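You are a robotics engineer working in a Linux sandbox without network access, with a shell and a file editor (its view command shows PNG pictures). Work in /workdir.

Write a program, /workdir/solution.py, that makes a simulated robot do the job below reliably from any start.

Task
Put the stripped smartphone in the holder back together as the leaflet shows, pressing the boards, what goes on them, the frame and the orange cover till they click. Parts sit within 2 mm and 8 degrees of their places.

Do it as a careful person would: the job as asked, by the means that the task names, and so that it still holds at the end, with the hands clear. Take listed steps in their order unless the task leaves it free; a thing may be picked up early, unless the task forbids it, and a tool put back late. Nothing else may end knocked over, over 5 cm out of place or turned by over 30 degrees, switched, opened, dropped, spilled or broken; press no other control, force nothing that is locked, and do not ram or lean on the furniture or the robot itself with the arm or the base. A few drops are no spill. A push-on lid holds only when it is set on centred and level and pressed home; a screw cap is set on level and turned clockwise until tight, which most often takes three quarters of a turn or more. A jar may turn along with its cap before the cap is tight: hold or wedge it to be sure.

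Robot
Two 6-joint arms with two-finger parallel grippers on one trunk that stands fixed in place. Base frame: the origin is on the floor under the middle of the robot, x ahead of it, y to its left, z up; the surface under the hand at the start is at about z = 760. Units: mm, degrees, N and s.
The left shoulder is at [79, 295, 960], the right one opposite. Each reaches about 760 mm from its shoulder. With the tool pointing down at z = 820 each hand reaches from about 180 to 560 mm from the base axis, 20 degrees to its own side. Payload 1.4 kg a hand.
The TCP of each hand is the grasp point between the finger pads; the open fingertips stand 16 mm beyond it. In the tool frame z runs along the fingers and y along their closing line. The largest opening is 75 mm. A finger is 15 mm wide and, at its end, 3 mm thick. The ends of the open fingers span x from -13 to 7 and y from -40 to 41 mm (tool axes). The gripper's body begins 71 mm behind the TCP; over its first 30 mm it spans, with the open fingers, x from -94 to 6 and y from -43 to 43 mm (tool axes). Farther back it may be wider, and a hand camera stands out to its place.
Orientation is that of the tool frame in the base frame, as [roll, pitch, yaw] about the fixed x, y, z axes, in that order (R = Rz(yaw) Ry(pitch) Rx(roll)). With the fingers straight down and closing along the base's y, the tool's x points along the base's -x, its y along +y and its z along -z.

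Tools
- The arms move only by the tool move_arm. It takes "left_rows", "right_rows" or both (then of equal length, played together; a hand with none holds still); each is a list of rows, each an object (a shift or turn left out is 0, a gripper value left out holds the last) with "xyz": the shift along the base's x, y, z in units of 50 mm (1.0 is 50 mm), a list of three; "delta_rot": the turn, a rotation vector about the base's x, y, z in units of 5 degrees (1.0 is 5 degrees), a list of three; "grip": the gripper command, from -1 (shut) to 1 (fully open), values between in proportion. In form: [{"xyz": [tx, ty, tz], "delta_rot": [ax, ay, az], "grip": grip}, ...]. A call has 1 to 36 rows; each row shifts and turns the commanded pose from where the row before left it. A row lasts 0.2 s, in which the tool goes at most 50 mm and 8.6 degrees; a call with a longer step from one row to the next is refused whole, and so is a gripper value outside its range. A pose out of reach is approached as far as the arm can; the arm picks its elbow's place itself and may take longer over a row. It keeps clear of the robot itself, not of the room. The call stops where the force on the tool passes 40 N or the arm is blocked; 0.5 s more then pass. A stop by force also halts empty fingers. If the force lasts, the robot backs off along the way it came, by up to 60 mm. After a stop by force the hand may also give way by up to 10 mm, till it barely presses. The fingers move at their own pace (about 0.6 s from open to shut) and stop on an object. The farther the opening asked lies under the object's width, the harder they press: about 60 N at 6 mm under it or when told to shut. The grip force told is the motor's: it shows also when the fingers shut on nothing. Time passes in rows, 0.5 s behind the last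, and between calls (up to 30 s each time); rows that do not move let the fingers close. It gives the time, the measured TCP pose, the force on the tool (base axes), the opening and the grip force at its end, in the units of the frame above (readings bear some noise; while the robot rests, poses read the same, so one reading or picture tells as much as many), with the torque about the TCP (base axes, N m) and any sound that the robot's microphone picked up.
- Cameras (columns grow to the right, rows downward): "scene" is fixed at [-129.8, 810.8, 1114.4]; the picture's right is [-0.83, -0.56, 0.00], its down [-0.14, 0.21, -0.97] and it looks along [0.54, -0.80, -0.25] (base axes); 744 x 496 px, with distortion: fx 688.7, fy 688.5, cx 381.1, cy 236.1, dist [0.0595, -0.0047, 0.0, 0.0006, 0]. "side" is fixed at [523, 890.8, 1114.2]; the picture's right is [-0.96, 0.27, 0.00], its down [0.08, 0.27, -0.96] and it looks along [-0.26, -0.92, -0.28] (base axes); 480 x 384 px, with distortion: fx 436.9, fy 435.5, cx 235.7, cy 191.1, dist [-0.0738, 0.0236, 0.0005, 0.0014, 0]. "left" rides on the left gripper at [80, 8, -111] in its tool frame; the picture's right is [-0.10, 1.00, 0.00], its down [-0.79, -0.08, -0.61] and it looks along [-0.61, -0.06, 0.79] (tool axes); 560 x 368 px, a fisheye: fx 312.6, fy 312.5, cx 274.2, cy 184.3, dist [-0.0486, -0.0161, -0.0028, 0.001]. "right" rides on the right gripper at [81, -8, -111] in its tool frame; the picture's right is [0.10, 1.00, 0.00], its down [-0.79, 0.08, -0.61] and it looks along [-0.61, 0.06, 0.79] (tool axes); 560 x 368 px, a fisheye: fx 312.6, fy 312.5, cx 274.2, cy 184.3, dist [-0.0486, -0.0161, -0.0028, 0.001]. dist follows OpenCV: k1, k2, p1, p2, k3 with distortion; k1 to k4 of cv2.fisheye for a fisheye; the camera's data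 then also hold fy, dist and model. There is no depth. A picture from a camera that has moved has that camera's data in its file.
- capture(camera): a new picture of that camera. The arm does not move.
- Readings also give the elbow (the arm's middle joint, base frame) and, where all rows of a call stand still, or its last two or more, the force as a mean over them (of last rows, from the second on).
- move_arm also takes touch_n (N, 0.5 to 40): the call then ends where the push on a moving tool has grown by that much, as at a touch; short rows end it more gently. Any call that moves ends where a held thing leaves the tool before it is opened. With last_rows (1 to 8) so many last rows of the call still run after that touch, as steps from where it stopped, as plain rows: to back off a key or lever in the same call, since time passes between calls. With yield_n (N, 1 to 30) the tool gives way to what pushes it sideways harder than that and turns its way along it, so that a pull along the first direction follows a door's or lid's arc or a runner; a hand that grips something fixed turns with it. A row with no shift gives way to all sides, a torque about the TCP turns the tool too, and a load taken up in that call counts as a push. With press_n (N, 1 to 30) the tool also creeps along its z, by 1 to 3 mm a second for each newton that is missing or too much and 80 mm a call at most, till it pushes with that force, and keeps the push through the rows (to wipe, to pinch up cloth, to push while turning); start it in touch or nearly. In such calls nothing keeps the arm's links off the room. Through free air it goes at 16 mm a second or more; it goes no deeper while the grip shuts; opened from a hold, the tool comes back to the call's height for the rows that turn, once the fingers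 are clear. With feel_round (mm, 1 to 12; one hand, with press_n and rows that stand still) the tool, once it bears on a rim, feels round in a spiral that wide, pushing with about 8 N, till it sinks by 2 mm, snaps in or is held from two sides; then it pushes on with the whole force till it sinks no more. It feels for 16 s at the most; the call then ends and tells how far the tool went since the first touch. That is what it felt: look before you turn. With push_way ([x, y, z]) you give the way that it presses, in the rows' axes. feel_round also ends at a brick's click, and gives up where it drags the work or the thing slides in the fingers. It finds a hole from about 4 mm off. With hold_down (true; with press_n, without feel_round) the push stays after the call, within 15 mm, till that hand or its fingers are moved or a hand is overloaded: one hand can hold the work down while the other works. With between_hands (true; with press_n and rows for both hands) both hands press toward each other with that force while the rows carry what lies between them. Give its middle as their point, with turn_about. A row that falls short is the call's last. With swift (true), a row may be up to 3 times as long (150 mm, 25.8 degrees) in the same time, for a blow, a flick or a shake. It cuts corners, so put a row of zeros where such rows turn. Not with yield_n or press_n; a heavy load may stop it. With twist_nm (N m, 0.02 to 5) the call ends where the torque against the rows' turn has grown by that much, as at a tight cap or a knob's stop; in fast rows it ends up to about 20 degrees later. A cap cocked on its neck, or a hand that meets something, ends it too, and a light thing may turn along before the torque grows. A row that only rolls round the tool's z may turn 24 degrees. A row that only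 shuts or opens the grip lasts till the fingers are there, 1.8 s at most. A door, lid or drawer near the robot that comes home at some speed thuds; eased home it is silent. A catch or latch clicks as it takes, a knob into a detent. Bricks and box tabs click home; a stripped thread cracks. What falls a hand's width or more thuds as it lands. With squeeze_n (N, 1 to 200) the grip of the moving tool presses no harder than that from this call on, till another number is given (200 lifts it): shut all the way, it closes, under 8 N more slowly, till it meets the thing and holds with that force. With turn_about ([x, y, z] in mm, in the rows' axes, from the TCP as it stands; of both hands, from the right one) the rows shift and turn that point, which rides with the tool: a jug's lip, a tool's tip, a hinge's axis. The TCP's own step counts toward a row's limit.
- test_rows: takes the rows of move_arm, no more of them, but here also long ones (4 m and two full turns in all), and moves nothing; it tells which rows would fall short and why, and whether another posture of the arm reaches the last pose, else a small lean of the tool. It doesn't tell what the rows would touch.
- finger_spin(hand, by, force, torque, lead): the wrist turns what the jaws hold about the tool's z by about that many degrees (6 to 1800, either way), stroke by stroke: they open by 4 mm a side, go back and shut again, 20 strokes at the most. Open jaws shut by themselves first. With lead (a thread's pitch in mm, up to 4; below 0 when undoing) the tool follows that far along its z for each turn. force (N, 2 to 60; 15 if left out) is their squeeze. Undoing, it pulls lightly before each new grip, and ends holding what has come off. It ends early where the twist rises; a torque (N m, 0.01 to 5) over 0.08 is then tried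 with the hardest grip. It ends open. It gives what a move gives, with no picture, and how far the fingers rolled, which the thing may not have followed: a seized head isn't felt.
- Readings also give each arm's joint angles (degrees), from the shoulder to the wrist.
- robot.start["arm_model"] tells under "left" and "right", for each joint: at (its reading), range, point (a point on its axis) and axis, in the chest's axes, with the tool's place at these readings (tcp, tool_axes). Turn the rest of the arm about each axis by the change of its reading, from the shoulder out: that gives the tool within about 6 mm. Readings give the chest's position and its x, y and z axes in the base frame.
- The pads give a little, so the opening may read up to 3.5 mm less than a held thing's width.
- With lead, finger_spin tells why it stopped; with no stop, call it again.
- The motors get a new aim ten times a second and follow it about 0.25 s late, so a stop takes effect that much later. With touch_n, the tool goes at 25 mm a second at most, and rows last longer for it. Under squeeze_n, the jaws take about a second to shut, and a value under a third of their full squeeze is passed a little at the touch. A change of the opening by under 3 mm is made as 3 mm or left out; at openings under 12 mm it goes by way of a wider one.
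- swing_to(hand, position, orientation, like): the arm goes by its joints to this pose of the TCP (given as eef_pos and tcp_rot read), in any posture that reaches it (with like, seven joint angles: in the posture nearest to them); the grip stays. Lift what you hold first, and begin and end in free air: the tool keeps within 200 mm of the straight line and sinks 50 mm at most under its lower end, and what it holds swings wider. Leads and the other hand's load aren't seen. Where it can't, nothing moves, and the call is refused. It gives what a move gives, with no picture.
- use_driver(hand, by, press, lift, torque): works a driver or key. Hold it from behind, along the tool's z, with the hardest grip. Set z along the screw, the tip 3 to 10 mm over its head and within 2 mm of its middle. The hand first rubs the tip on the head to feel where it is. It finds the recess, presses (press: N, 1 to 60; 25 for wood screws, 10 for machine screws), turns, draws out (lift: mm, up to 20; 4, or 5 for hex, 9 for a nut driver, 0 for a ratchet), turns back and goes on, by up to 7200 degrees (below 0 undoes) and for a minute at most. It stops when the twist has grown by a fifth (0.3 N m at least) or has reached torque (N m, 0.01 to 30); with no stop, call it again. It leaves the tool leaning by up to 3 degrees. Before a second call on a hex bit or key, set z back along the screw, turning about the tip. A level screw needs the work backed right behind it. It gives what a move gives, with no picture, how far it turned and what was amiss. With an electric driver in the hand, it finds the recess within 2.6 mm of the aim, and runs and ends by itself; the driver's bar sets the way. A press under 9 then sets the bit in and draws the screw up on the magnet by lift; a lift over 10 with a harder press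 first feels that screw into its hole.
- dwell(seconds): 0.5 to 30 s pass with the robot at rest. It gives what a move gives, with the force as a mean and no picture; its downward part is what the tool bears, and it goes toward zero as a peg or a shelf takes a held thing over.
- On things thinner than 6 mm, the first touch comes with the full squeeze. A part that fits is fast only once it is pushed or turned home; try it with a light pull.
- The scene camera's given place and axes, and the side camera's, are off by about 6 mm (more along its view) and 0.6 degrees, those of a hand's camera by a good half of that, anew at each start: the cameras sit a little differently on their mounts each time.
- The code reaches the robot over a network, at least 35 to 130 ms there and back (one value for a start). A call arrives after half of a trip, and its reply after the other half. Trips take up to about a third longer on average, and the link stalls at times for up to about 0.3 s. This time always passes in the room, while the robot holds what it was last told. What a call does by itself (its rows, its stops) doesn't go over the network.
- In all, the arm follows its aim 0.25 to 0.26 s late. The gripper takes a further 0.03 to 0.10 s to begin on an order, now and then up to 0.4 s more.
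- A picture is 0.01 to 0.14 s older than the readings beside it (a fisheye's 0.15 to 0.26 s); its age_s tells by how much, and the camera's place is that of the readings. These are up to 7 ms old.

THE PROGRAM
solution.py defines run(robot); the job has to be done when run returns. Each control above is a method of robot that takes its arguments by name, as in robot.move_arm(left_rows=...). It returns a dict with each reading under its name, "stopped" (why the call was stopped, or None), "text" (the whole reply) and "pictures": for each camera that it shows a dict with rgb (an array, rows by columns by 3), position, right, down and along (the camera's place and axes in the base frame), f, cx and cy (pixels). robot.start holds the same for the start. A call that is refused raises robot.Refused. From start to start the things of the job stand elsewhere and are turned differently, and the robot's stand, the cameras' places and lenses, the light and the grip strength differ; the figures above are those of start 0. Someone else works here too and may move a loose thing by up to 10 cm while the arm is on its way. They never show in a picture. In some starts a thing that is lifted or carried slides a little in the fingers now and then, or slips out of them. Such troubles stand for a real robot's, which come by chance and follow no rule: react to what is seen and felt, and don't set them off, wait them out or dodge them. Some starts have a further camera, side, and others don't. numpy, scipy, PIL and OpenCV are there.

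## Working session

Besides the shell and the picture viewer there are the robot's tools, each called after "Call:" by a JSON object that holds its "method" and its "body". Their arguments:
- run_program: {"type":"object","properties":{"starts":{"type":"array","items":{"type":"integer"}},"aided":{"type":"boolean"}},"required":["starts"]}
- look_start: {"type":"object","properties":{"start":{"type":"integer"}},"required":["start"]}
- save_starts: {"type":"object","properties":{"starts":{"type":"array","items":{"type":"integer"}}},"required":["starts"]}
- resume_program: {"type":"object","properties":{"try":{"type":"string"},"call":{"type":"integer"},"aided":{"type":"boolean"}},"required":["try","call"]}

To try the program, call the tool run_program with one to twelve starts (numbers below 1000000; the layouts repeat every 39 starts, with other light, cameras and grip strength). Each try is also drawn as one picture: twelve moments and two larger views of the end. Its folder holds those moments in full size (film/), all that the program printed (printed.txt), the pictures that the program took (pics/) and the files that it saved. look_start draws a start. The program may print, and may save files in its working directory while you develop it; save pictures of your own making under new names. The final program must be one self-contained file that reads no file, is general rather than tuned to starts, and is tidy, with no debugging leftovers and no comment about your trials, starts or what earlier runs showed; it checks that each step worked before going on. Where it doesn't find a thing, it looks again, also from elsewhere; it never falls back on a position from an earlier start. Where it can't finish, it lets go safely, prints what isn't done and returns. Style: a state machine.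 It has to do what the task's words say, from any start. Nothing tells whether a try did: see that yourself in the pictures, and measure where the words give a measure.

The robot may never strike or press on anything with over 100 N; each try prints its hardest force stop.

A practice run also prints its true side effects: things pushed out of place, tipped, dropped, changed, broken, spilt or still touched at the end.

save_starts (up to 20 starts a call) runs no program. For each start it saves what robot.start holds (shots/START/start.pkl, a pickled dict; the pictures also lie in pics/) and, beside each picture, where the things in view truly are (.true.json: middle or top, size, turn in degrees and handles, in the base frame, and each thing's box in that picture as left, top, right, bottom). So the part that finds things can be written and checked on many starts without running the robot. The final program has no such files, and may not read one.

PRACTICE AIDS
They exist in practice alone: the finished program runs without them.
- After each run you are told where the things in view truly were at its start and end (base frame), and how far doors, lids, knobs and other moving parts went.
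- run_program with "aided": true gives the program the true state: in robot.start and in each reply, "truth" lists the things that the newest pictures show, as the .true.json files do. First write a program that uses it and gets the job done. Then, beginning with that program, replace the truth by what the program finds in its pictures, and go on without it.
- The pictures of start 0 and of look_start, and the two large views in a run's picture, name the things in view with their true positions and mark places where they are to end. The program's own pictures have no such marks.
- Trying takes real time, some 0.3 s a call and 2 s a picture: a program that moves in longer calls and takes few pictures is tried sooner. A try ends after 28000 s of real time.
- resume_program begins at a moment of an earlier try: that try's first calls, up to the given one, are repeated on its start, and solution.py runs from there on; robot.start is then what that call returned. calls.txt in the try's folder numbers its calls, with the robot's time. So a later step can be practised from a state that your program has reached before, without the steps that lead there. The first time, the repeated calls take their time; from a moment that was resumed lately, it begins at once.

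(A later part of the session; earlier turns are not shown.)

```bash
cd /workdir/dev; cat src/25_parts* src/50_grasp* src/60_plan*
```

```text
# ---------------------------------------------------------------- the parts
# A part's frame has its origin under its middle and, once it is seated, the mat frame's axes.

class Paint(enum.Enum):
    """Red, green and blue in the light from above, with the mat as the standard; then how much it shines."""
    RED = (1.17, 0.5, 0.45, 0)
    AMBER = (1.3, 0.85, 0.5, 0.3)
    ORANGE = (1.43, 0.72, 0.38, 0)
    YELLOW = (1.33, 1.13, 0.53, 0)
    GREEN = (0.53, 0.77, 0.57, 0.9)
    BLUE = (0.55, 0.68, 1.0, 0.3)
    NAVY = (0.6, 0.66, 0.76, 0.9)
    BLACK = (0.39, 0.39, 0.42, 0.4)
    GLASS = (0.47, 0.45, 0.44, 1)
    GREY = (0.62, 0.64, 0.67, 0)
    MESH = (0.77, 0.74, 0.68, 0.25)
    WHITE = (1.52, 1.5, 1.42, 0)
    STEEL = (1.02, 1.0, 0.95, 0.5)
    SILVER = (1.55, 1.52, 1.45, 0.9)
    GOLD = (1.4, 1.17, 0.6, 1)

    @property
    def rgb(self):
        return np.array(self.value[:3])


@dataclass
class Shape:
    """A block, a disc or a flat patch on a part; one without paint is a hole."""
    size: tuple
    z: tuple
    paint: Paint
    at: tuple = (0.0, 0.0)
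    corner: float = 0.0
    solid: bool = True

    def covers(self, points, margin=0.0):
        beyond = np.abs(points[:, :2] - self.at) - np.array(self.size) / 2 + self.corner
        return np.linalg.norm(np.maximum(beyond, 0), axis=1) + np.minimum(beyond.max(1), 0) < self.corner + margin

    def rim(self, gap):
        """Points round its outline, and their outward normals."""
        flat, points, normals = np.array(self.size) / 2 - self.corner, [], []
        trim = 0 if self.corner else 0.9
        for normal in np.array([[1, 0], [0, 1], [-1, 0], [0, -1]]):
            across = normal[::-1] * [-1, 1]
            out, half = abs(flat @ normal), abs(flat @ across)
            if half > trim:
                for along in np.linspace(trim - half, half - trim, max(2, int(2 * half / gap))):
                    points.append((out + self.corner) * normal + along * across)
                    normals.append(normal)
            count = math.ceil(self.corner * math.pi / 2 / gap)
            for angle in (np.arange(count) + 0.5) * math.pi / 2 / max(count, 1):
                normals.append(normal * math.cos(angle) + across * math.sin(angle))
                points.append(out * normal + half * across + self.corner * normals[-1])
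        return np.array(points) + self.at, np.column_stack([normals, np.zeros(len(normals))])

    def faces(self):
        """Its faces' outlines and normals, the top last."""
        corners = np.array([(1, 1), (-1, 1), (-1, -1), (1, -1), (1, 1)]) * (np.array(self.size) / 2 - self.corner) + self.at
        ring = []
        for quarter, (a, b) in enumerate(zip(corners, corners[1:])):
            angles = (quarter + np.linspace(0, 1, 4 if self.corner else 1)[::-1]) * math.pi / 2
            arc = (a + self.corner * np.column_stack([np.cos(angles), np.sin(angles)]))[::-1]
            count = math.ceil(np.linalg.norm(b - a) / 20)
            ring += [*arc[:-1], *(arc[-1] + (b - a) * i / count for i in range(count))]
        low, high = (np.column_stack([ring, np.full(len(ring), z)]) for z in self.z)
        for i in range(len(ring)) if self.solid else ():
            yield np.array([low[i - 1], low[i], high[i], high[i - 1]]), unit(np.cross(low[i] - low[i - 1], UP))
        if self.solid:
            yield low, -UP
        yield high, UP


def patch(size, z, paint, at=(0.0, 0.0), corner=0.0):
    return Shape(size, (z, z), paint, at, corner, False)


def spot(width, z, paint, at=(0.0, 0.0)):
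    return patch((width, width), z, paint, at, width / 2)


def socket(size, at, board):
    """The low wall round a seat on a board."""
    return [Shape((size[0] + 2.5, size[1] + 2.5), (2, 3.1), Paint.STEEL, at), patch(size, 2.85, board, at)]


@dataclass
class Grip:
    """Two opposite faces: their normal's axis, their middle, how far apart and how long and high they are."""
    axis: int
    middle: tuple
    width: float
    length: float
    z: tuple
    floor: float        # the fingers stay this far over the part's underside at its seat
    cost: float = 0.0
    squeeze: float = 45.0
    seats: bool = True      # or it only serves to lay the part down elsewhere


class Guide(enum.Enum):
    """What leads a part into its seat; the value is the way to draw its low corner, outwards or inwards."""
    POCKET = 1
    NOTHING = 0
    LID = -1


class Part:
    """A part with its seat (on the phone or on a board), the height of the rim round that, and where to press it."""

    def __init__(self, name, shapes, seat, symmetry, rim, grips=None, floor=0.0, on=None, guide=Guide.POCKET,
                 clicks=True, press=(0, 0, 0), on_stand=False, thin=False, slack=2.6):
        self.name, self.shapes, self.symmetry, self.on, self.clicks = name, shapes, symmetry, on, clicks
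        self.seat, self.rim, self.guide, self.on_stand = shift(*seat), rim, guide, on_stand
        self.press_at, self.press_opening = np.array(press[:2], float), press[2]
        solids = [shape for shape in shapes if shape.solid]
        self.half = np.max([np.abs(s.at) + np.array(s.size) / 2 for s in solids], axis=0)
        self.height = max(s.z[1] for s in solids)
        self.radius = math.hypot(*self.half)
        self.small, self.long, self.shell = self.radius < 12, max(self.half) > 30, self.radius > 60
        self.tumbles, self.near_square = self.radius < 17, symmetry == 2 and np.ptp(self.half) < 0.6
        self.shortfall = guide.value * np.minimum(slack, 0.52 * self.half)      # of its low corner, as it is set down
        self.thin = thin        # it doesn't stand out of the fingers far enough to be pressed home in them
        self.middle = np.array([0, 0, self.height / 2])
        self.corners = np.array(list(itertools.product(*zip(-self.half, self.half), (0, self.height))))
        self.skirt = np.array([[*point, min(self.height, 3)] for point in Shape(2 * self.half, (0, 0), None).rim(1.5)[0]])
        self.stand = np.array([[*-np.maximum(self.half - 2.5, 3), -STAND_Z], [*np.maximum(self.half - 2.5, 3), -0.5]])
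        self.stand_corners = np.array(list(itertools.product(*self.stand.T)))
        self.blocks = np.array([[[*(s.at + k * np.array(s.size) / 2), z] for k, z in zip((-1, 1), s.z)] for s in solids])
        self.grips = grips or [Grip(axis, (0, 0), 2 * self.half[axis], 2 * self.half[1 - axis], (0, self.height), floor)
                               for axis in (0, 1) if 2 * self.half[axis] < FULL_OPENING - 10]
        self.edges = np.vstack([rows for shape in shapes for rows in self.edges_of(shape)])
        outlines, normals, self.paints = zip(*((*face, shape.paint) for shape in shapes for face in shape.faces()))
        self.points, self.normals = np.vstack(outlines), np.array(normals)
        self.starts = np.cumsum([0, *map(len, outlines)])       # where each face's outline begins among the points
        self.looks = np.array([paint.value if paint else (0, 0, 0, 0) for paint in self.paints])

    def edges_of(self, shape):
        points, outward = shape.rim(1.2 if self.radius < 20 else 2.0)
        below = [s.paint for s in self.shapes[:self.shapes.index(shape)] if s.covers(np.array([shape.at]))[0]]
        step = unit(shape.paint.rgb - below[-1].rgb) if below and shape.paint and below[-1] else ANY
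        each = np.ones((len(points), 1))
        along = np.cross(UP, outward)
        body, facing = shape.solid and shape.z[0] == 0, outward - 0.25 * UP
        yield np.hstack([points, each * shape.z[1], along, -outward, each * step, each * UP, facing if body else each * UP])
        if body:
            yield np.hstack([points, each * shape.z[0], along, each * UP, each * ANY, facing, facing])
            yield np.hstack([points, each * shape.z[0], along, -outward, each * ANY, each * -UP, each * -UP])

    def edges_from(self, eye):
        """The edges that the part itself doesn't hide from a place in its frame."""
        points = self.edges[:, None, :3]
        way = unit(eye - points) + 1e-9
        inset = np.array([0.5, 0.5, 0.3])
        a, b = (self.blocks[:, 0] + inset - points) / way, (self.blocks[:, 1] - inset - points) / way
        hidden = np.maximum(np.minimum(a, b).max(2), 0.6) < np.maximum(a, b).min(2)
        return self.edges[~hidden.any(1)]

    def turns(self):
        """The turns about its z that leave it as it is."""
        return [turn("z", 360 * i / self.symmetry) for i in range(self.symmetry)]

    def facings(self, odd):
        """The rotations that lay it upright each way round or, if it can tumble and odd ones are wanted, on any face."""
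        if not self.speck(odd):
            return [turn("z", angle) for angle in range(0, 360 // self.symmetry, 90 if np.ptp(self.half) < 5 else 180)]
        return [np.eye(4)] + ([turn("x", 90), turn("x", 180)] + [turn("y", 90)] * (self.symmetry < 4 and self.small)) * odd

    def speck(self, odd):
        """Whether its outline tells too little of its bearing."""
        return self.small or self.tumbles and odd


def make_parts():
    """The parts in the leaflet's order."""
    p = Paint
    loose = dict(rim=2.1, floor=3.0, clicks=False)
    logic = Part("logic board", [
        Shape((50, 34.5), (0, 2), p.NAVY), *socket((13.1, 15.2), (13.15, -7.85), p.NAVY),
        *socket((15.2, 14.2), (-11.5, -6.7), p.NAVY), *socket((10.2, 10.2), (12.0, 10.7), p.NAVY),
        *socket((12.2, 12.2), (-12.5, 10.2), p.NAVY),
        *[Shape((3.5, 12.05), (2, 6.55), p.STEEL, (x, 0.1)) for x in (-23.27, 23.27)]],
        (0, 30.7, FLOOR_Z), 1, 2.1, on_stand=True,
        grips=[Grip(0, (0, 0.1), 50, 12, (2, 6.5), 3.0)] + [Grip(1, (x, 0.1), 12, 3.5, (2, 6.5), 3.4, 3) for x in (-23.3, 23.3)])
    charging = Part("charging board", [
        Shape((28.1, 21.3), (0, 2), p.GREEN), *socket((12.2, 18.3), (-7.02, -0.36), p.GREEN),
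        Shape((8.9, 6.85), (2, 5.55), p.SILVER, (6.15, -7.9))],
        (-5.6, -53.5, FLOOR_Z), 1, 2.1, on_stand=True, press=(-1, 2, 0),
        grips=[Grip(0, (6.15, -7.9), 9, 7, (2, 5.5), 3.3), Grip(1, (6.15, -7.9), 7, 9, (2, 5.5), 2.7)])
    return [
        Part("headphone module", [Shape((7.9, 12.9), (0, 5.7), p.WHITE),
                                  *[patch((5.85, 1.55), 5.9, p.GOLD, (0, y)) for y in (-3.63, 0, 3.63)]],
             (17, 57.8, FLOOR_Z), 2, **loose),
        Part("selfie camera", [Shape((9.1, 9.1), (0, 5.0), p.AMBER), spot(5.85, 5.25, p.GLASS)],
             (-17, 59.5, FLOOR_Z), 4, **loose),
        Part("earpiece", [Shape((13.95, 6.95), (0, 4.95), p.BLACK), patch((11.4, 4.9), 5.15, p.RED)],
             (0, 61, FLOOR_Z), 2, **loose),
        Part("vibration motor", [Shape((9.85, 9.85), (0, 5.1), p.SILVER, corner=4.925), spot(6.6, 5.25, p.BLUE)],
             (17.5, -55.5, FLOOR_Z), 12, **loose),
        charging, logic,
        Part("sim reader", [Shape((13.1, 15.1), (0, 3.7), p.WHITE), patch((7.9, 8.9), 3.9, p.RED),
                            patch((4.7, 5.3), 3.95, p.GOLD)],
             (13.15, -7.85, 2), 2, 1.6, floor=2.1, on=logic, on_stand=True, thin=True),
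        Part("shield can", [Shape((15.0, 14.05), (0, 3.7), p.GOLD)],
             (-11.6, -8.2, 2), 2, 1.6, floor=2.1, on=logic, on_stand=True, thin=True),
        Part("wide camera", [Shape((10, 10), (0, 5.85), p.BLACK), spot(5.8, 6.5, p.BLUE), spot(2.8, 6.5, p.GLASS)],
             (12.0, 10.7, 2), 4, 1.6, floor=2.8, on=logic),
        Part("main camera", [Shape((11.9, 11.9), (0, 6.75), p.SILVER), spot(9.65, 7.15, p.GLASS)],
             (-12.5, 10.2, 2), 4, 1.6, floor=3.4, on=logic),
        Part("loudspeaker", [Shape((11.9, 18), (0, 5.2), p.GREY), patch((8.5, 13.3), 5.6, p.MESH)],
             (-6.7, -0.6, 2), 2, 1.6, on=charging,      # a finger beside the charging socket is apt to wedge
             grips=[Grip(0, (0, 0), 11.9, 18, (0, 5.2), 2.8, 6), Grip(1, (0, 0), 18, 11.9, (0, 5.2), 2.8)]),
        Part("battery", [Shape((48, 52), (0, 5.85), p.WHITE), patch((48, 4.4), 5.9, p.YELLOW, (0, 23.8))],
             (0, -15.1, FLOOR_Z), 1, **loose),
        Part("link strip", [Shape((7.2, 60.2), (4.3, 5.27), p.AMBER),
                            *[Shape((6.3, 5.1), (0, 5.55), p.SILVER, (0, y)) for y in (-33.33, 33.33)]],
             (1.4, -14.7, FLOOR_Z + 2), 2, 1.6, guide=Guide.NOTHING, press=(0, 0, 64),
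             thin=True, grips=[Grip(0, (0, 0), 7, 30, (4.3, 5.3), floor, cost, 20) for floor, cost in ((1.8, 0), (3.2, 4))]),
        Part("connector clip", [Shape((18.6, 9.1), (1.4, 2.35), p.STEEL),
                                *[Shape((5.6, 8.9), (0, 3.6), p.STEEL, (x, 0)) for x in (-12.1, 12.1)],
                                *[spot(1.85, 3.7, p.BLACK, (x, 0)) for x in (-12.0, 12.0)]],
             (1.4, -11.7, 5.7), 2, 0.8, floor=1.0, on=logic, guide=Guide.NOTHING, on_stand=True),
        Part("mid frame", [Shape((55.6, 137), (0, 10.5), p.GREY, corner=7.2), patch((53, 53.9), 10.5, None, (0, -14.95)),
                           patch((36.6, 13.4), 10.7, p.WHITE, (0, 23.66)), spot(10.7, 10.5, None, (-12.5, 40.75)),
                           spot(8.7, 10.5, None, (12.1, 41.25))],
             (0, 0, FLOOR_Z), 1, 4.0, press=(0, -13, 66), slack=1.5,
             grips=[Grip(0, (0, 0), 55.6, 137, (0, 10.5), 4.0), Grip(1, (0, 40.25), 56.5, 20, (9, 10.5), 4.0, 6, seats=False)]),
        Part("rear cover", [Shape((59.05, 140), (0, 10.3), p.ORANGE, corner=9.3),
                            patch((41.9, 17.9), 10.7, p.BLACK, (0, 40.73), 5.2)],
             (0, 0, FLOOR_Z + 1), 1, 7.0, floor=4.0, guide=Guide.LID, press=(0, 0, 40), slack=1.9)]


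# ---------------------------------------------------------------- grasps

def finger_points(opening):
    """Points over the lower ends of both fingers."""
    zs, backs, thicks = np.array(FINGER_SECTIONS)[::-1].T
    rows = []
    for z in TIP_Z - np.array([0, 1.5, 3, 5, 7.5, 10, 14, 18, 23, 29, 36]):
        back, thick = np.interp(z, zs, backs), np.interp(z, zs, thicks)
        rows += itertools.product(np.linspace(back, TIP_HALF, 7), opening / 2 + np.linspace(0, thick, 3), [z])
    return np.vstack([rows, np.array(rows) * [1, -1, 1]])


def tip_corners(opening):
    return np.array(list(itertools.product((-TIP_HALF, TIP_HALF), np.outer((-1, 1), opening / 2 + np.array([0, TIP_THICK])).flat,
                                           [TIP_Z])))


def gap_to(points, obstacles):
    """The least distance of points from blocks, given as (pose, [low corners, high corners]) pairs."""
    gap = math.inf
    for placed, blocks in obstacles:
        local = apply(inverse(placed), points)[:, None]
        beyond = np.maximum(blocks[:, 0] - local, local - blocks[:, 1])
        gap = min(gap, (np.linalg.norm(np.maximum(beyond, 0), axis=2) + np.minimum(beyond.max(2), 0)).min())
    return gap


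@dataclass
class Grasp:
    grip: Grip
    hand: np.ndarray        # in the part's frame
    cost: float
    bearing: float
    lean: float
    laying: tuple = None    # the hand's leans as it lets go of the part, and once the part has settled


def make_grasps(part, grip, bearing, lean, floors):
< truncated lines 274-370 >
...[part]
            placed = min((placed @ symmetry for symmetry in part.turns()), key=lambda p: abs(heading(turn("z", -last) @ p)))
            self.headings[part] = heading(placed)
        if on_stand(part, placed):
            self.stands[part] = placed
        self.poses[part] = placed

    def obstacles(self, without, near):
        """The things about a place that the fingers may meet."""
        things = [(np.eye(4), GROUND), (self.holder, HOLDER_BLOCKS)]
        things += [(placed, part.stand[None]) for part, placed in self.stands.items()]
        things += [(placed, part.blocks + np.array([[-2], [2]]) * (part.tumbles and on_stand(part, placed)))     # a touch would fell it
                   for part, placed in self.poses.items() if part is not without]
        reach = 75 + without.radius / 2
        return things[:2] + [(placed, blocks) for placed, blocks in things[2:]
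                             if np.linalg.norm(placed[:2, 3] - near[:2]) < np.abs(blocks[..., :2]).max() + reach]


# ---------------------------------------------------------------- planning

CORNERS = np.array([(1, 1), (1, -1), (-1, 1), (-1, -1)], float)
HOVER = 22.0


def entry(part, way, raised=0):
    """A part's pose over its seat, tipped so that one corner dips in a little way off its own corner of the seat.

    Its far side may be raised by some degrees, which lets the hand lean out to a seat that is far off.
    """
    if part.guide is Guide.POCKET:
        tilt = np.clip(1.1 / (2 * part.half - part.shortfall), np.minimum(2.6 * DEG, 1.6 / part.half), 8 * DEG)
    else:
        tilt = np.array([4.0, 0.9]) * DEG * (part.guide is Guide.LID)
    tilt[0] = raised * DEG or tilt[0]
    corner = way * part.half
    tipped = pose(from_vector(np.array([-way[1] * tilt[1], way[0] * tilt[0], 0])))
    return shift(*(corner - way * part.shortfall)) @ tipped @ shift(*-corner)


def sits_well(part, off):
    """Whether a part that is off its seat by this twist lies in its pocket."""
    limits = [1.3, 1.3, 0.9, *[min(7, 90 / part.radius) * DEG] * 2, (6 if part.symmetry <= 4 else 180) * DEG]
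    return bool(np.all(np.abs(off) < limits))


def strain(q):
    """How badly a posture suits fine work."""
    if q is None or q[2] < 16 * DEG:
        return math.inf
    return (max(0, 60 - q[2] / DEG) / 16) ** 2 + (max(0, abs(q[4] / DEG - 90) - 60) / 8) ** 2


@dataclass
class Hold:
    """An arm's way to hold a part."""
    arm: Arm
    grasp: Grasp
    cost: float
    ways: list = None       # the corners by which it can then go into its seat, best first
    raised: float = 0.0     # the far side of the part as it goes in
    turned: np.ndarray = None       # the pose of the part as it is to be picked
    opening: float = 0.0
    laid: np.ndarray = None     # the part's pose where it is let go, if it is not to go to its seat
    settled: np.ndarray = None      # and after that

    @property
    def kind(self):
        return self.arm.name, self.grasp.grip.axis, self.grasp.bearing, round(self.grasp.lean / 10)


class Planner:
    """Chooses how to get one part to its seat, if need be by way of other places on the mat."""

    def __init__(self, bench, arms, part):
        self.bench, self.arms, self.part = bench, arms, part
        self.failures = Counter()
        self.holds = self.seat_holds(0) or sorted(self.seat_holds(7) + self.seat_holds(10), key=lambda hold: hold.cost)

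    def seat_holds(self, raised):
        """The holds with which the part can be put into its seat, best first."""
        part, goal, holds = self.part, self.bench.seat(self.part), []
        things = [] if part.long else self.bench.obstacles(part, goal[:3, 3])[2:]      # long ones lie over the rest
        loose = [(self.bench.seat(other), other.blocks) for other in self.bench.seated if other.small and not other.clicks]
        for grasp, arm in itertools.product(upright_grasps(part), self.arms):
            width = grasp.grip.width
            hand = goal @ (entry(part, CORNERS[-1], raised) if raised else np.eye(4)) @ grasp.hand
            q = arm.reach(hand, width + 4)
            if strain(q) == math.inf or arm.reach(shift(z=part.rim + 10) @ hand, width + 4, q) is None:
                continue
            room = gap_to(apply(hand, finger_points(width + 3)), things)
            ways = []
            for way in CORNERS[2:] if raised else CORNERS:
                tipped = shift(z=0.8) @ goal @ entry(part, way, raised)
                cost = strain(arm.reach(shift(z=part.rim + 3) @ tipped @ grasp.hand, width, q))
                if cost < math.inf:
                    gap = min(gap_to(apply(tipped @ grasp.hand, finger_points(width)), things),
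                              gap_to(apply(tipped, part.skirt), things) + 0.7)
                    fingers = apply(shift(z=-1.8) @ tipped @ grasp.hand, finger_points(width))      # it may ride up in them
                    cost += 2 * max(0, 1.5 - gap) + 2.5 * max(0, 2.5 - gap_to(fingers, loose)) * (not part.long)
                    ways.append((cost, len(ways), way))
            ways = sorted(ways)[:2] + [w for w in sorted(ways)[2:] if w[0] < min(ways)[0] + 2]
            if ways and room > -1:
                cost = grasp.cost + abs(grasp.lean) / 25 + strain(q) / 2 + np.mean([w[0] for w in ways[:2]])
                cost += 2 * max(0, 1 - room) + 2 * (len(ways) < 2) + raised / 3
                cost += 1.5 * max(0, 3 - gap_to(apply(hand, finger_points(width + 3)), loose)) * (not part.long)
                slid = apply(hand, finger_points(width)) + np.outer((-1.8, 1.8), goal[:3, 1 - grasp.grip.axis])[:, None]
                cost += 6 * (gap_to(np.vstack(slid), things) < 0.3)     # a wedged finger would lift the phone
                holds.append(Hold(arm, grasp, cost, [w[2] for w in ways], raised))
        return sorted(holds, key=lambda hold: hold.cost)

    def widest(self, grasp):
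        """How much wider than the part the fingers can open at its seat before they meet a neighbour."""
        hand, spares = self.bench.seat(self.part) @ grasp.hand, (9, 7, 5, 3.5, 2.5)
        things = [] if self.part.long else self.bench.obstacles(self.part, hand[:3, 3])[2:]
        gaps = [gap_to(apply(hand, finger_points(grasp.grip.width + spare)), things) for spare in spares]
        return next(spare for spare, gap in zip(spares, gaps) if gap > min(1.5, gaps[-1] - 0.1))

    def blame(self, hold):
        """Makes a hold that has failed, and those like it, dearer."""
        self.failures[hold.kind] += 1
        self.holds = sorted((replace(h, cost=h.cost + 1.5 * (h.kind == hold.kind)) for h in self.holds), key=lambda h: h.cost)

    def pick_cost(self, hold, placed, things=None):
        """What it costs to take the part as it lies with a hold, and how wide to open for it."""
        hand, width = placed @ hold.grasp.hand, hold.grasp.grip.width
        q = hold.arm.reach(hand, width + 10)
        if strain(q) == math.inf or hold.arm.reach(shift(z=HOVER) @ hand, width + 10, q) is None:
            return math.inf, 0
        things, best = things or self.bench.obstacles(self.part, placed[:3, 3]), (math.inf, 0)
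        gap_shut = gap_to(apply(hand, finger_points(width)), things)
        for spare in (10, 7, 4):
            opening = min(width + spare, FULL_OPENING)
            gap = min(gap_to(apply(hand, finger_points(opening)), things), gap_shut)
            cost = strain(q) + (10 - spare) / 4 + 1.5 * max(0, 1.4 - gap) + 8 * (gap < 0.2)
            best = min(best, (cost if gap > -0.5 else math.inf, opening))
            if gap >= min(1.4, gap_shut):
                break
        top = apply(placed, self.part.middle) + 2 * UP
        sight = top + np.outer(np.arange(4, 40, 4), unit(apply(hand, hold.arm.mount[:3, 3]) - top))
        hidden = self.part.small and best[0] < math.inf and gap_to(sight, things) < 1.5
        return best[0] + 3 * hidden, best[1]

    def picks(self, holds, placed, margin=0.0):
        """Those of these sorted holds that take the part as it lies, best first, down to a margin behind the best."""
        things, picks, least = self.bench.obstacles(self.part, placed[:3, 3]), [], math.inf
        for hold in holds:
            if hold.cost > least + margin:
                break
            for symmetry in [np.eye(4)] if self.part.on_stand or hold.grasp.laying else self.part.turns():
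                cost, opening = self.pick_cost(hold, placed @ symmetry, things)
                if cost < math.inf:
                    picks.append(replace(hold, cost=hold.cost + cost, turned=placed @ symmetry, opening=opening))
                    least = min(least, picks[-1].cost)
        return sorted(picks, key=lambda pick: pick.cost)

    def moves(self, placed):
        """Holds for laying the part down elsewhere, each with the quarter turns that it leaves to do."""
        moves, up = [], tuple(np.round(placed[2, :3], 2))
        for grasp, arm in itertools.product(moving_grasps(self.part, up, over_holder(placed[:3, 3])), self.arms):
            hold = Hold(arm, grasp, grasp.cost)
            left = quarter_turns(hand_pose((0, 0, 0), 0, grasp.laying[1]) @ inverse(grasp.hand))
            moves.append((replace(hold, cost=hold.cost + 1.5 * self.failures[hold.kind]), left))
        return sorted(moves, key=lambda move: move[0].cost)

    def prospect(self, placed):
        """What it costs to go on from a pose."""
        turns = quarter_turns(placed)
        holds = [hold for hold, left in self.moves(placed) if left < turns] if turns else self.holds[:16]
        picks = self.picks(holds, placed)
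        return 20 * turns + (picks[0].cost if picks else 16)

    def free_places(self):
        """Handy places on the mat with room for the part: for either arm, and for both."""
        part, places = self.part, []
        grid = np.array(list(itertools.product(range(-170, 60, 20), range(-300, 301, 20), [3])), float)
        room = np.array([min(over_mat(at) + 6, gap_to(at[None], self.bench.obstacles(part, at)[1:])) for at in grid])
        cramped = np.where(room < min(part.half) + 12, math.inf, np.maximum(0, part.radius + 22 - room) * (4 if part.small else 2))
        spans = [np.abs(np.linalg.norm((grid - arm.shoulder)[:, :2], axis=1) - 380) for arm in self.arms]
        for costs in (np.max(spans, axis=0), *spans):
            costs = costs + cramped + 0.1 * np.abs(grid[:, 1])
            for _ in range(2):
                for place in places:
                    costs[np.linalg.norm(grid - place, axis=1) < 45] = math.inf
                if costs.min() < math.inf:
                    places.append(grid[costs.argmin()])
        return places

    def lay_down(self, picks):
        """The best of these holds and places for laying the part down, or None."""
        part, best, prospects = self.part, None, {}
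        for index, place in enumerate(self.free_places()):
            things = self.bench.obstacles(part, place)
            for pick, bearing in itertools.product(picks, range(0, 360, 30)):
                laid, settled = (resting(part, hand_pose((0, 0, 0), bearing, lean) @ inverse(pick.grasp.hand), place, 0.0)
                                 for lean in pick.grasp.laying or [pick.grasp.lean] * 2)
                key = index, tuple(np.round(settled[:3, :3], 1).flat)
                if best and pick.cost + prospects.get(key, -8) > best.cost:
                    continue
                outline = apply(settled, part.skirt[::3])
                if over_mat(outline).min() < 2 or gap_to(outline, things[1:]) < 5:
                    continue
                cost, opening = self.pick_cost(pick, laid, things)
                if cost < math.inf:
                    if key not in prospects:
                        prospects[key] = self.prospect(settled)
                    cost += pick.cost + prospects[key]
                    if not best or cost < best.cost:
                        best = replace(pick, cost=cost, laid=laid, settled=settled)
        return best

    def next_move(self, aside=False):
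        """How to pick the part where it lies, and where to take it; None if there is no way."""
        placed = self.bench.poses[self.part]
        level = placed[2, 2] > math.cos((7 if self.part.small else 10) * DEG)
        direct = self.picks(self.holds, placed)[:1] if level and not aside else []
        if direct and direct[0].cost < self.holds[0].cost + 3.5:
            return direct[0]
        moves, picks = self.moves(placed), []
        for turns in range(3):
            found = self.picks([hold for hold, left in moves if left == turns], placed, 4)
            picks += list({pick.kind: pick for pick in found[::-1]}.values())[::-1][:6]
        staged = self.lay_down(picks)
        if direct and (not staged or direct[0].cost < staged.cost + 7):
            return direct[0]
        return staged

    def press_pose(self, placed):
        """The arm, and the pose of its hand, for pressing the part with the fingertips."""
        part, options = self.part, []
        things = [] if part.shell else self.bench.obstacles(part, placed[:3, 3])[2:]
        top = max(s.z[1] for s in part.shapes if s.solid and s.covers(np.array([part.press_at + [0, part.press_opening / 2]]), 1)[0])
        for arm, bearing, lean in itertools.product(self.arms, (0, 180) if part.press_opening else range(0, 360, 30),
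                                                    (-15, 0, 10, 20, 30, 38)):
            point = TIP + [np.sign(lean) * TIP_HALF, 0, 0]
            hand = placed @ hand_pose((*part.press_at, top), bearing, lean) @ shift(*-point)
            q = arm.reach(shift(z=8) @ hand, part.press_opening)
            if strain(q) < math.inf:
                gap = gap_to(apply(hand, finger_points(part.press_opening)), things)
                cost = strain(q) + abs(lean) / 25 + 2 * max(0, 1.5 - gap) + np.ptp(q - arm.q) / 4
                options.append((cost, len(options), arm, hand, point))
        if not options:
            raise Trouble("no hand reaches the part to press it")
        return min(options)[2:]


def viewpoints(arms, point, height):
    """Postures from which a hand's camera sees a point well, each with its cost and the way to the camera."""
    found = []
    for arm, swing, lean in itertools.product(arms, (0, -35, 35, -70, 70, -100, 100), (-20, 0, 15, 30, 40)):
        out = point - arm.shoulder
        hand = hand_pose(point, math.atan2(out[1], out[0]) / DEG + swing, lean) @ shift(-10, 0, -48)
        hand = shift(z=max(0, height + 14 - apply(hand, tip_corners(FULL_OPENING))[:, 2].min())) @ hand
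        q = arm.reach(hand)
        eye = apply(hand, arm.mount[:3, 3])
        if strain(q) < math.inf and arm.from_stand(np.linspace(point, eye, 12)) > 0:
            sight = unit(eye - point)
            over_edge = max(0, over_mat(point + sight) - over_mat(point)) * (over_mat(point) < 0)
            found.append((strain(q) / 8 + np.abs(q - arm.q).max() / 2 + 4 * max(0, 0.7 - sight[2]) + 7 * over_edge, arm, q, sight))
    return found
```

```bash
cd /workdir/dev; sed -n 286,374p src/70_job.py
```

```text
        if np.linalg.norm(apply(bench.poses[part], part.middle) - point) > 25:
            return self.setback(State.EXAMINE)
        self.doubtful.discard(part)
        self.examined = part, found[part].score
        return State.PLAN

    def plan(self):
        """Chooses the next move of the part or, if it is hemmed in, of a neighbour."""
        part, bench = self.part, self.bench
        placed = bench.poses[part]
        if part in self.doubtful:
            return State.EXAMINE
        self.hold = self.planner.next_move(aside=part is not self.due)
        if self.hold:
            log("  hold", self.hold.kind, round(self.hold.cost, 1), self.hold.grasp.grip.middle, self.hold.settled is not None and tw(self.hold.settled))  # dev
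            return State.PICK
        gaps = {other: gap_to(apply(placed, part.skirt), [(there, other.blocks)]) + 5 * self.setbacks[other]
                for other, there in bench.poses.items() if other is not part and other not in bench.seated}
        if part is self.due and min(gaps.values(), default=math.inf) < 20 and not over_holder(placed[:3, 3]):
            self.setbacks[part] += 1
            self.part = min(gaps, key=gaps.get)
            return self.setback(State.PLAN)
        if part is self.due and over_holder(placed[:3, 3]):
            self.touches = self.touches[-1:]
            return self.setback(State.PRESS if part.clicks and self.touches != [State.PRESS] else State.RUB)
        return self.setback(State.EXAMINE if part is self.due else State.NEXT)

    # -- states: moving things

    def pick(self):
        part, hold = self.part, self.hold
        arm, grasp, placed = self.use(hold.arm), hold.grasp, hold.turned
        arm.travel(arm.joints_for(shift(z=HOVER) @ placed @ grasp.hand), hold.opening)
        (examined, sureness), self.examined = self.examined, (None, 0.0)
        seen = self.spot([self.look()], placed, 8)
        if seen is None and examined is not part:
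            return self.setback(State.CHECK if over_holder(placed[:3, 3]) and self.setbacks[part] % 2 else State.EXAMINE)
        placed = placed if seen is None else seen
        self.bench.poses[part] = placed
        if self.planner.pick_cost(hold, placed)[0] == math.inf:
            return self.setback(State.PLAN)
        for attempt in range(4):
            placed = self.bench.poses[part] = self.surround(placed, 0.15 * attempt, attempt > 0)
            log("  at grasp", arm.count, tw(inverse(placed @ grasp.hand) @ arm.hand), arm.q / DEG)  # dev
            if not self.shut_on(placed):
                if self.crosswise:
                    self.bench.poses[part] = placed @ turn("z", 90)
                    arm.lift(HOVER)
                    return self.setback(State.PLAN)
                self.planner.blame(hold)
                if examined is part and sureness < 0.15:
                    self.shunned.append((part, self.bench.poses.pop(part)[:2, 3]))
                    arm.lift(HOVER)
                    return self.setback(State.NEXT)
                return self.setback(State.RECOVER)
            standing_out = apply(inverse(self.held), tip_corners(grasp.grip.width))[:, 2].min()
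            log("  shut", arm.opening - grasp.grip.width, "out", standing_out, grasp.grip.floor)  # dev
            leeway = (2.7 if part.guide is Guide.NOTHING else 1.2) + 0.2 * attempt
            if hold.laid is not None or standing_out > grasp.grip.floor - leeway or attempt == 3:
                break
            if not lies_plainly(part, placed) or over_holder(placed[:3, 3]):      # it can't be let go here
                self.hold = hold = self.planner.lay_down([replace(hold, cost=0.0)]) or hold
                break
            placed = shift(*(arm.hand @ self.held)[:2, 3] - placed[:2, 3]) @ placed
            arm.grip(hold.opening, 10)     # it has ridden up between the fingers
        del self.bench.poses[part]
        self.lost_at = None
        arm.lift(HOVER)
        return State.INSERT if hold.laid is None else State.LAY_DOWN

    def surround(self, placed, higher, near):
        """Brings the open fingers round the part, from over it unless they are near; gives its pose as it is then seen."""
        arm, hand = self.arm, self.hold.grasp.hand
        for _ in range(3):
            if not near:
                top = apply(placed, self.part.corners)[:, 2].max()
                rise = top + 2.5 - apply(placed @ hand, tip_corners(self.hold.opening))[:, 2].min()
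                arm.servo(shift(z=rise) @ placed @ hand, (1.5, 1.5, 2), 1.5)
                placed = self.refine(placed)
            arm.servo(shift(z=higher) @ placed @ hand, (1.2, 1.2, 0.45), 1.2)
            placed = self.refine(placed)
            miss = apply(arm.hand, TIP) - apply(placed @ hand, TIP)
            if np.linalg.norm(miss[:2]) < 2.3 and -1.2 < miss[2] < higher + 0.85:
                break
            log("  off the grasp", arm.count, miss)  # dev
            near = np.linalg.norm(miss) < 2.3
        return placed

    def refine(self, placed):
```

```bash
cd /workdir/dev; sed -n 38,107p src/50_grasp.py; sed -n 1,40p src/60_plan.py
```

```text
def make_grasps(part, grip, bearing, lean, floors):
    """Ways to lay the pads on a grip's faces: the fullest one, and some to either side of it.

    The floors are pairs of an upward direction in the part's frame and the height over the part's
    lowest point that the fingertips have to keep in it.
    """
    attitude, along = hand_pose((0, 0, 0), bearing, lean), np.eye(3)[1 - grip.axis]
    half = np.array([grip.length / 2, np.ptp(grip.z) / 2])
    middle = np.array([*grip.middle, np.mean(grip.z)])
    basis = np.array([along, UP])
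    slides = np.unique(np.round(np.r_[np.arange(-9, 9.1, 1.0), np.linspace(-0.7, 0.7, 5) * half[0]]))
    places = np.array(list(itertools.product(slides, np.arange(-7.5, 7.6, 0.25))))
    origins = middle + places @ basis - TIP_Z * attitude[:3, 2]
    corners = apply(attitude, tip_corners(grip.width))
    kept = np.all([origins @ up + (corners @ up).min() >= (part.corners @ up).min() + height for up, height in floors], 0)
    origins = origins[kept]
    counts = np.array([math.ceil(2 * half[0]), 7])
    face = (np.indices(counts).reshape(2, -1).T + 0.5) / counts * 2 * half - half
    x, _, z = np.moveaxis((middle + face @ basis - origins[:, None]) @ attitude[:3, :3], 2, 0)
    inside = np.clip(np.minimum.reduce([TIP_Z - z, TIP_HALF - x, 0.75 * (x + TIP_HALF) + 0.66 * (TIP_Z - z)]) / 0.8 + 0.5, 0, 1)
    areas = inside.mean(1) * 4 * half.prod()
    off = np.abs(inside @ face[:, 0]) / (inside.sum(1) + 1e-6)
    merits = np.sqrt(np.minimum(areas, 45)) - 3 * off / max(half[0], 6) + 0.02 * origins[:, 2]
    merits[areas < 2.3] = -math.inf
    grasps, sideways = [], origins @ unit(np.cross(floors[0][0], np.eye(3)[grip.axis]))
    while len(grasps) < 5 + 2 * (len(floors) > 1) and np.isfinite(merits).any():
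        best = merits.argmax()
        grasps.append(Grasp(grip, shift(*origins[best]) @ attitude, grip.cost - merits[best], bearing, lean))
        merits[np.abs(sideways - sideways[best]) < max(1.9, 0.3 * half[0])] = -math.inf
    return [grasp for grasp in grasps if grasp.cost < grasps[0].cost + 2.5]


BEARINGS = ((90, -90), (0, 180))      # of a hand that closes along a part's x, or along its y
LEAN_LIMITS = (-33, 40)


@functools.cache
def upright_grasps(part):
    """The grasps with which a part can be set on its seat."""
    return [grasp for grip in part.grips if grip.seats for bearing in BEARINGS[grip.axis]
            for lean in (-30, -15, 0, 10, 20, 30, 38) for grasp in make_grasps(part, grip, bearing, lean, [(UP, grip.floor)])]


def quarter_turns(placed):
    """How many quarter turns a part is from upright."""
    return round(math.acos(np.clip(placed[2, 2], -1, 1)) / (90 * DEG))


@functools.cache
def moving_grasps(part, up, on_phone):
    """Grasps for laying a part down elsewhere, on the same face or a quarter turn nearer to upright."""
    grasps = []
    for grip in part.grips:
        floor = 1.0 if part.small and not on_phone else grip.floor
        for bearing in BEARINGS[grip.axis] if abs(up[grip.axis]) < 0.5 else ():
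            x, _, z = apply(turn("z", -bearing), up)
            lies = math.atan2(-x, z) / DEG
            face = 90 * round(lies / 90)
            ends = {face, 0} if abs(face) < 180 else {face, face - 90, face + 90}
            for end, lean in itertools.product(ends, (LEAN_LIMITS[0], -15, 0, 15, 30, LEAN_LIMITS[1])):
                settled = lies + lean - end
                laid = float(np.clip(settled, *LEAN_LIMITS))
                if abs(settled - laid) < 22:
                    later_up = (turn("z", bearing) @ turn("y", laid - lies - lean))[:3, 2]
                    found = make_grasps(part, grip, bearing, lies + lean, [(np.array(up), floor), (later_up, floor)])
                    extra = abs(settled - laid) / 8 + (abs(lean) + abs(laid)) / 50
                    grasps += [replace(g, cost=g.cost + extra, laying=(laid, settled)) for g in found]
    return sorted(grasps, key=lambda grasp: grasp.cost)


# ---------------------------------------------------------------- what lies where

def block(x0, x1, y0, y1, z0, z1):
    return np.array([[x0, y0, z0], [x1, y1, z1]], float)


GROUND = np.array([block(*MAT, -20, 0), block(TABLE_EDGE, 600, -900, 900, -40, TABLE_Z)])
HOLDER_BLOCKS = np.array([block(-HOLDER[0], HOLDER[0], -HOLDER[1], HOLDER[1], 0, HOLDER[2]), KNOB_CORNERS[[0, -1]],
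                          block(-29.5, 29.5, -70, 70, 0, FLOOR_Z), *[block(*jaw, 0, JAW_Z) for jaw in JAWS]])


class Bench:
    """What is known of the parts' places."""

    def __init__(self):
        self.parts = make_parts()
        self.poses = {}
        self.stands = {}        # where parts were found on their stands
        self.headings = Counter()
        self.seated = []
        self.holder = np.eye(4)

    def seat(self, part):
        return (self.seat(part.on) if part.on else self.holder) @ part.seat

    def note(self, part, placed):
        if part.on_stand:       # it is laid out the way round in which it goes in, which may not show
            last = self.headings[part]
            placed = min((placed @ symmetry for symmetry in part.turns()), key=lambda p: abs(heading(turn("z", -last) @ p)))
            self.headings[part] = heading(placed)
        if on_stand(part, placed):
            self.stands[part] = placed
        self.poses[part] = placed

    def obstacles(self, without, near):
        """The things about a place that the fingers may meet."""
        things = [(np.eye(4), GROUND), (self.holder, HOLDER_BLOCKS)]
        things += [(placed, part.stand[None]) for part, placed in self.stands.items()]
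```

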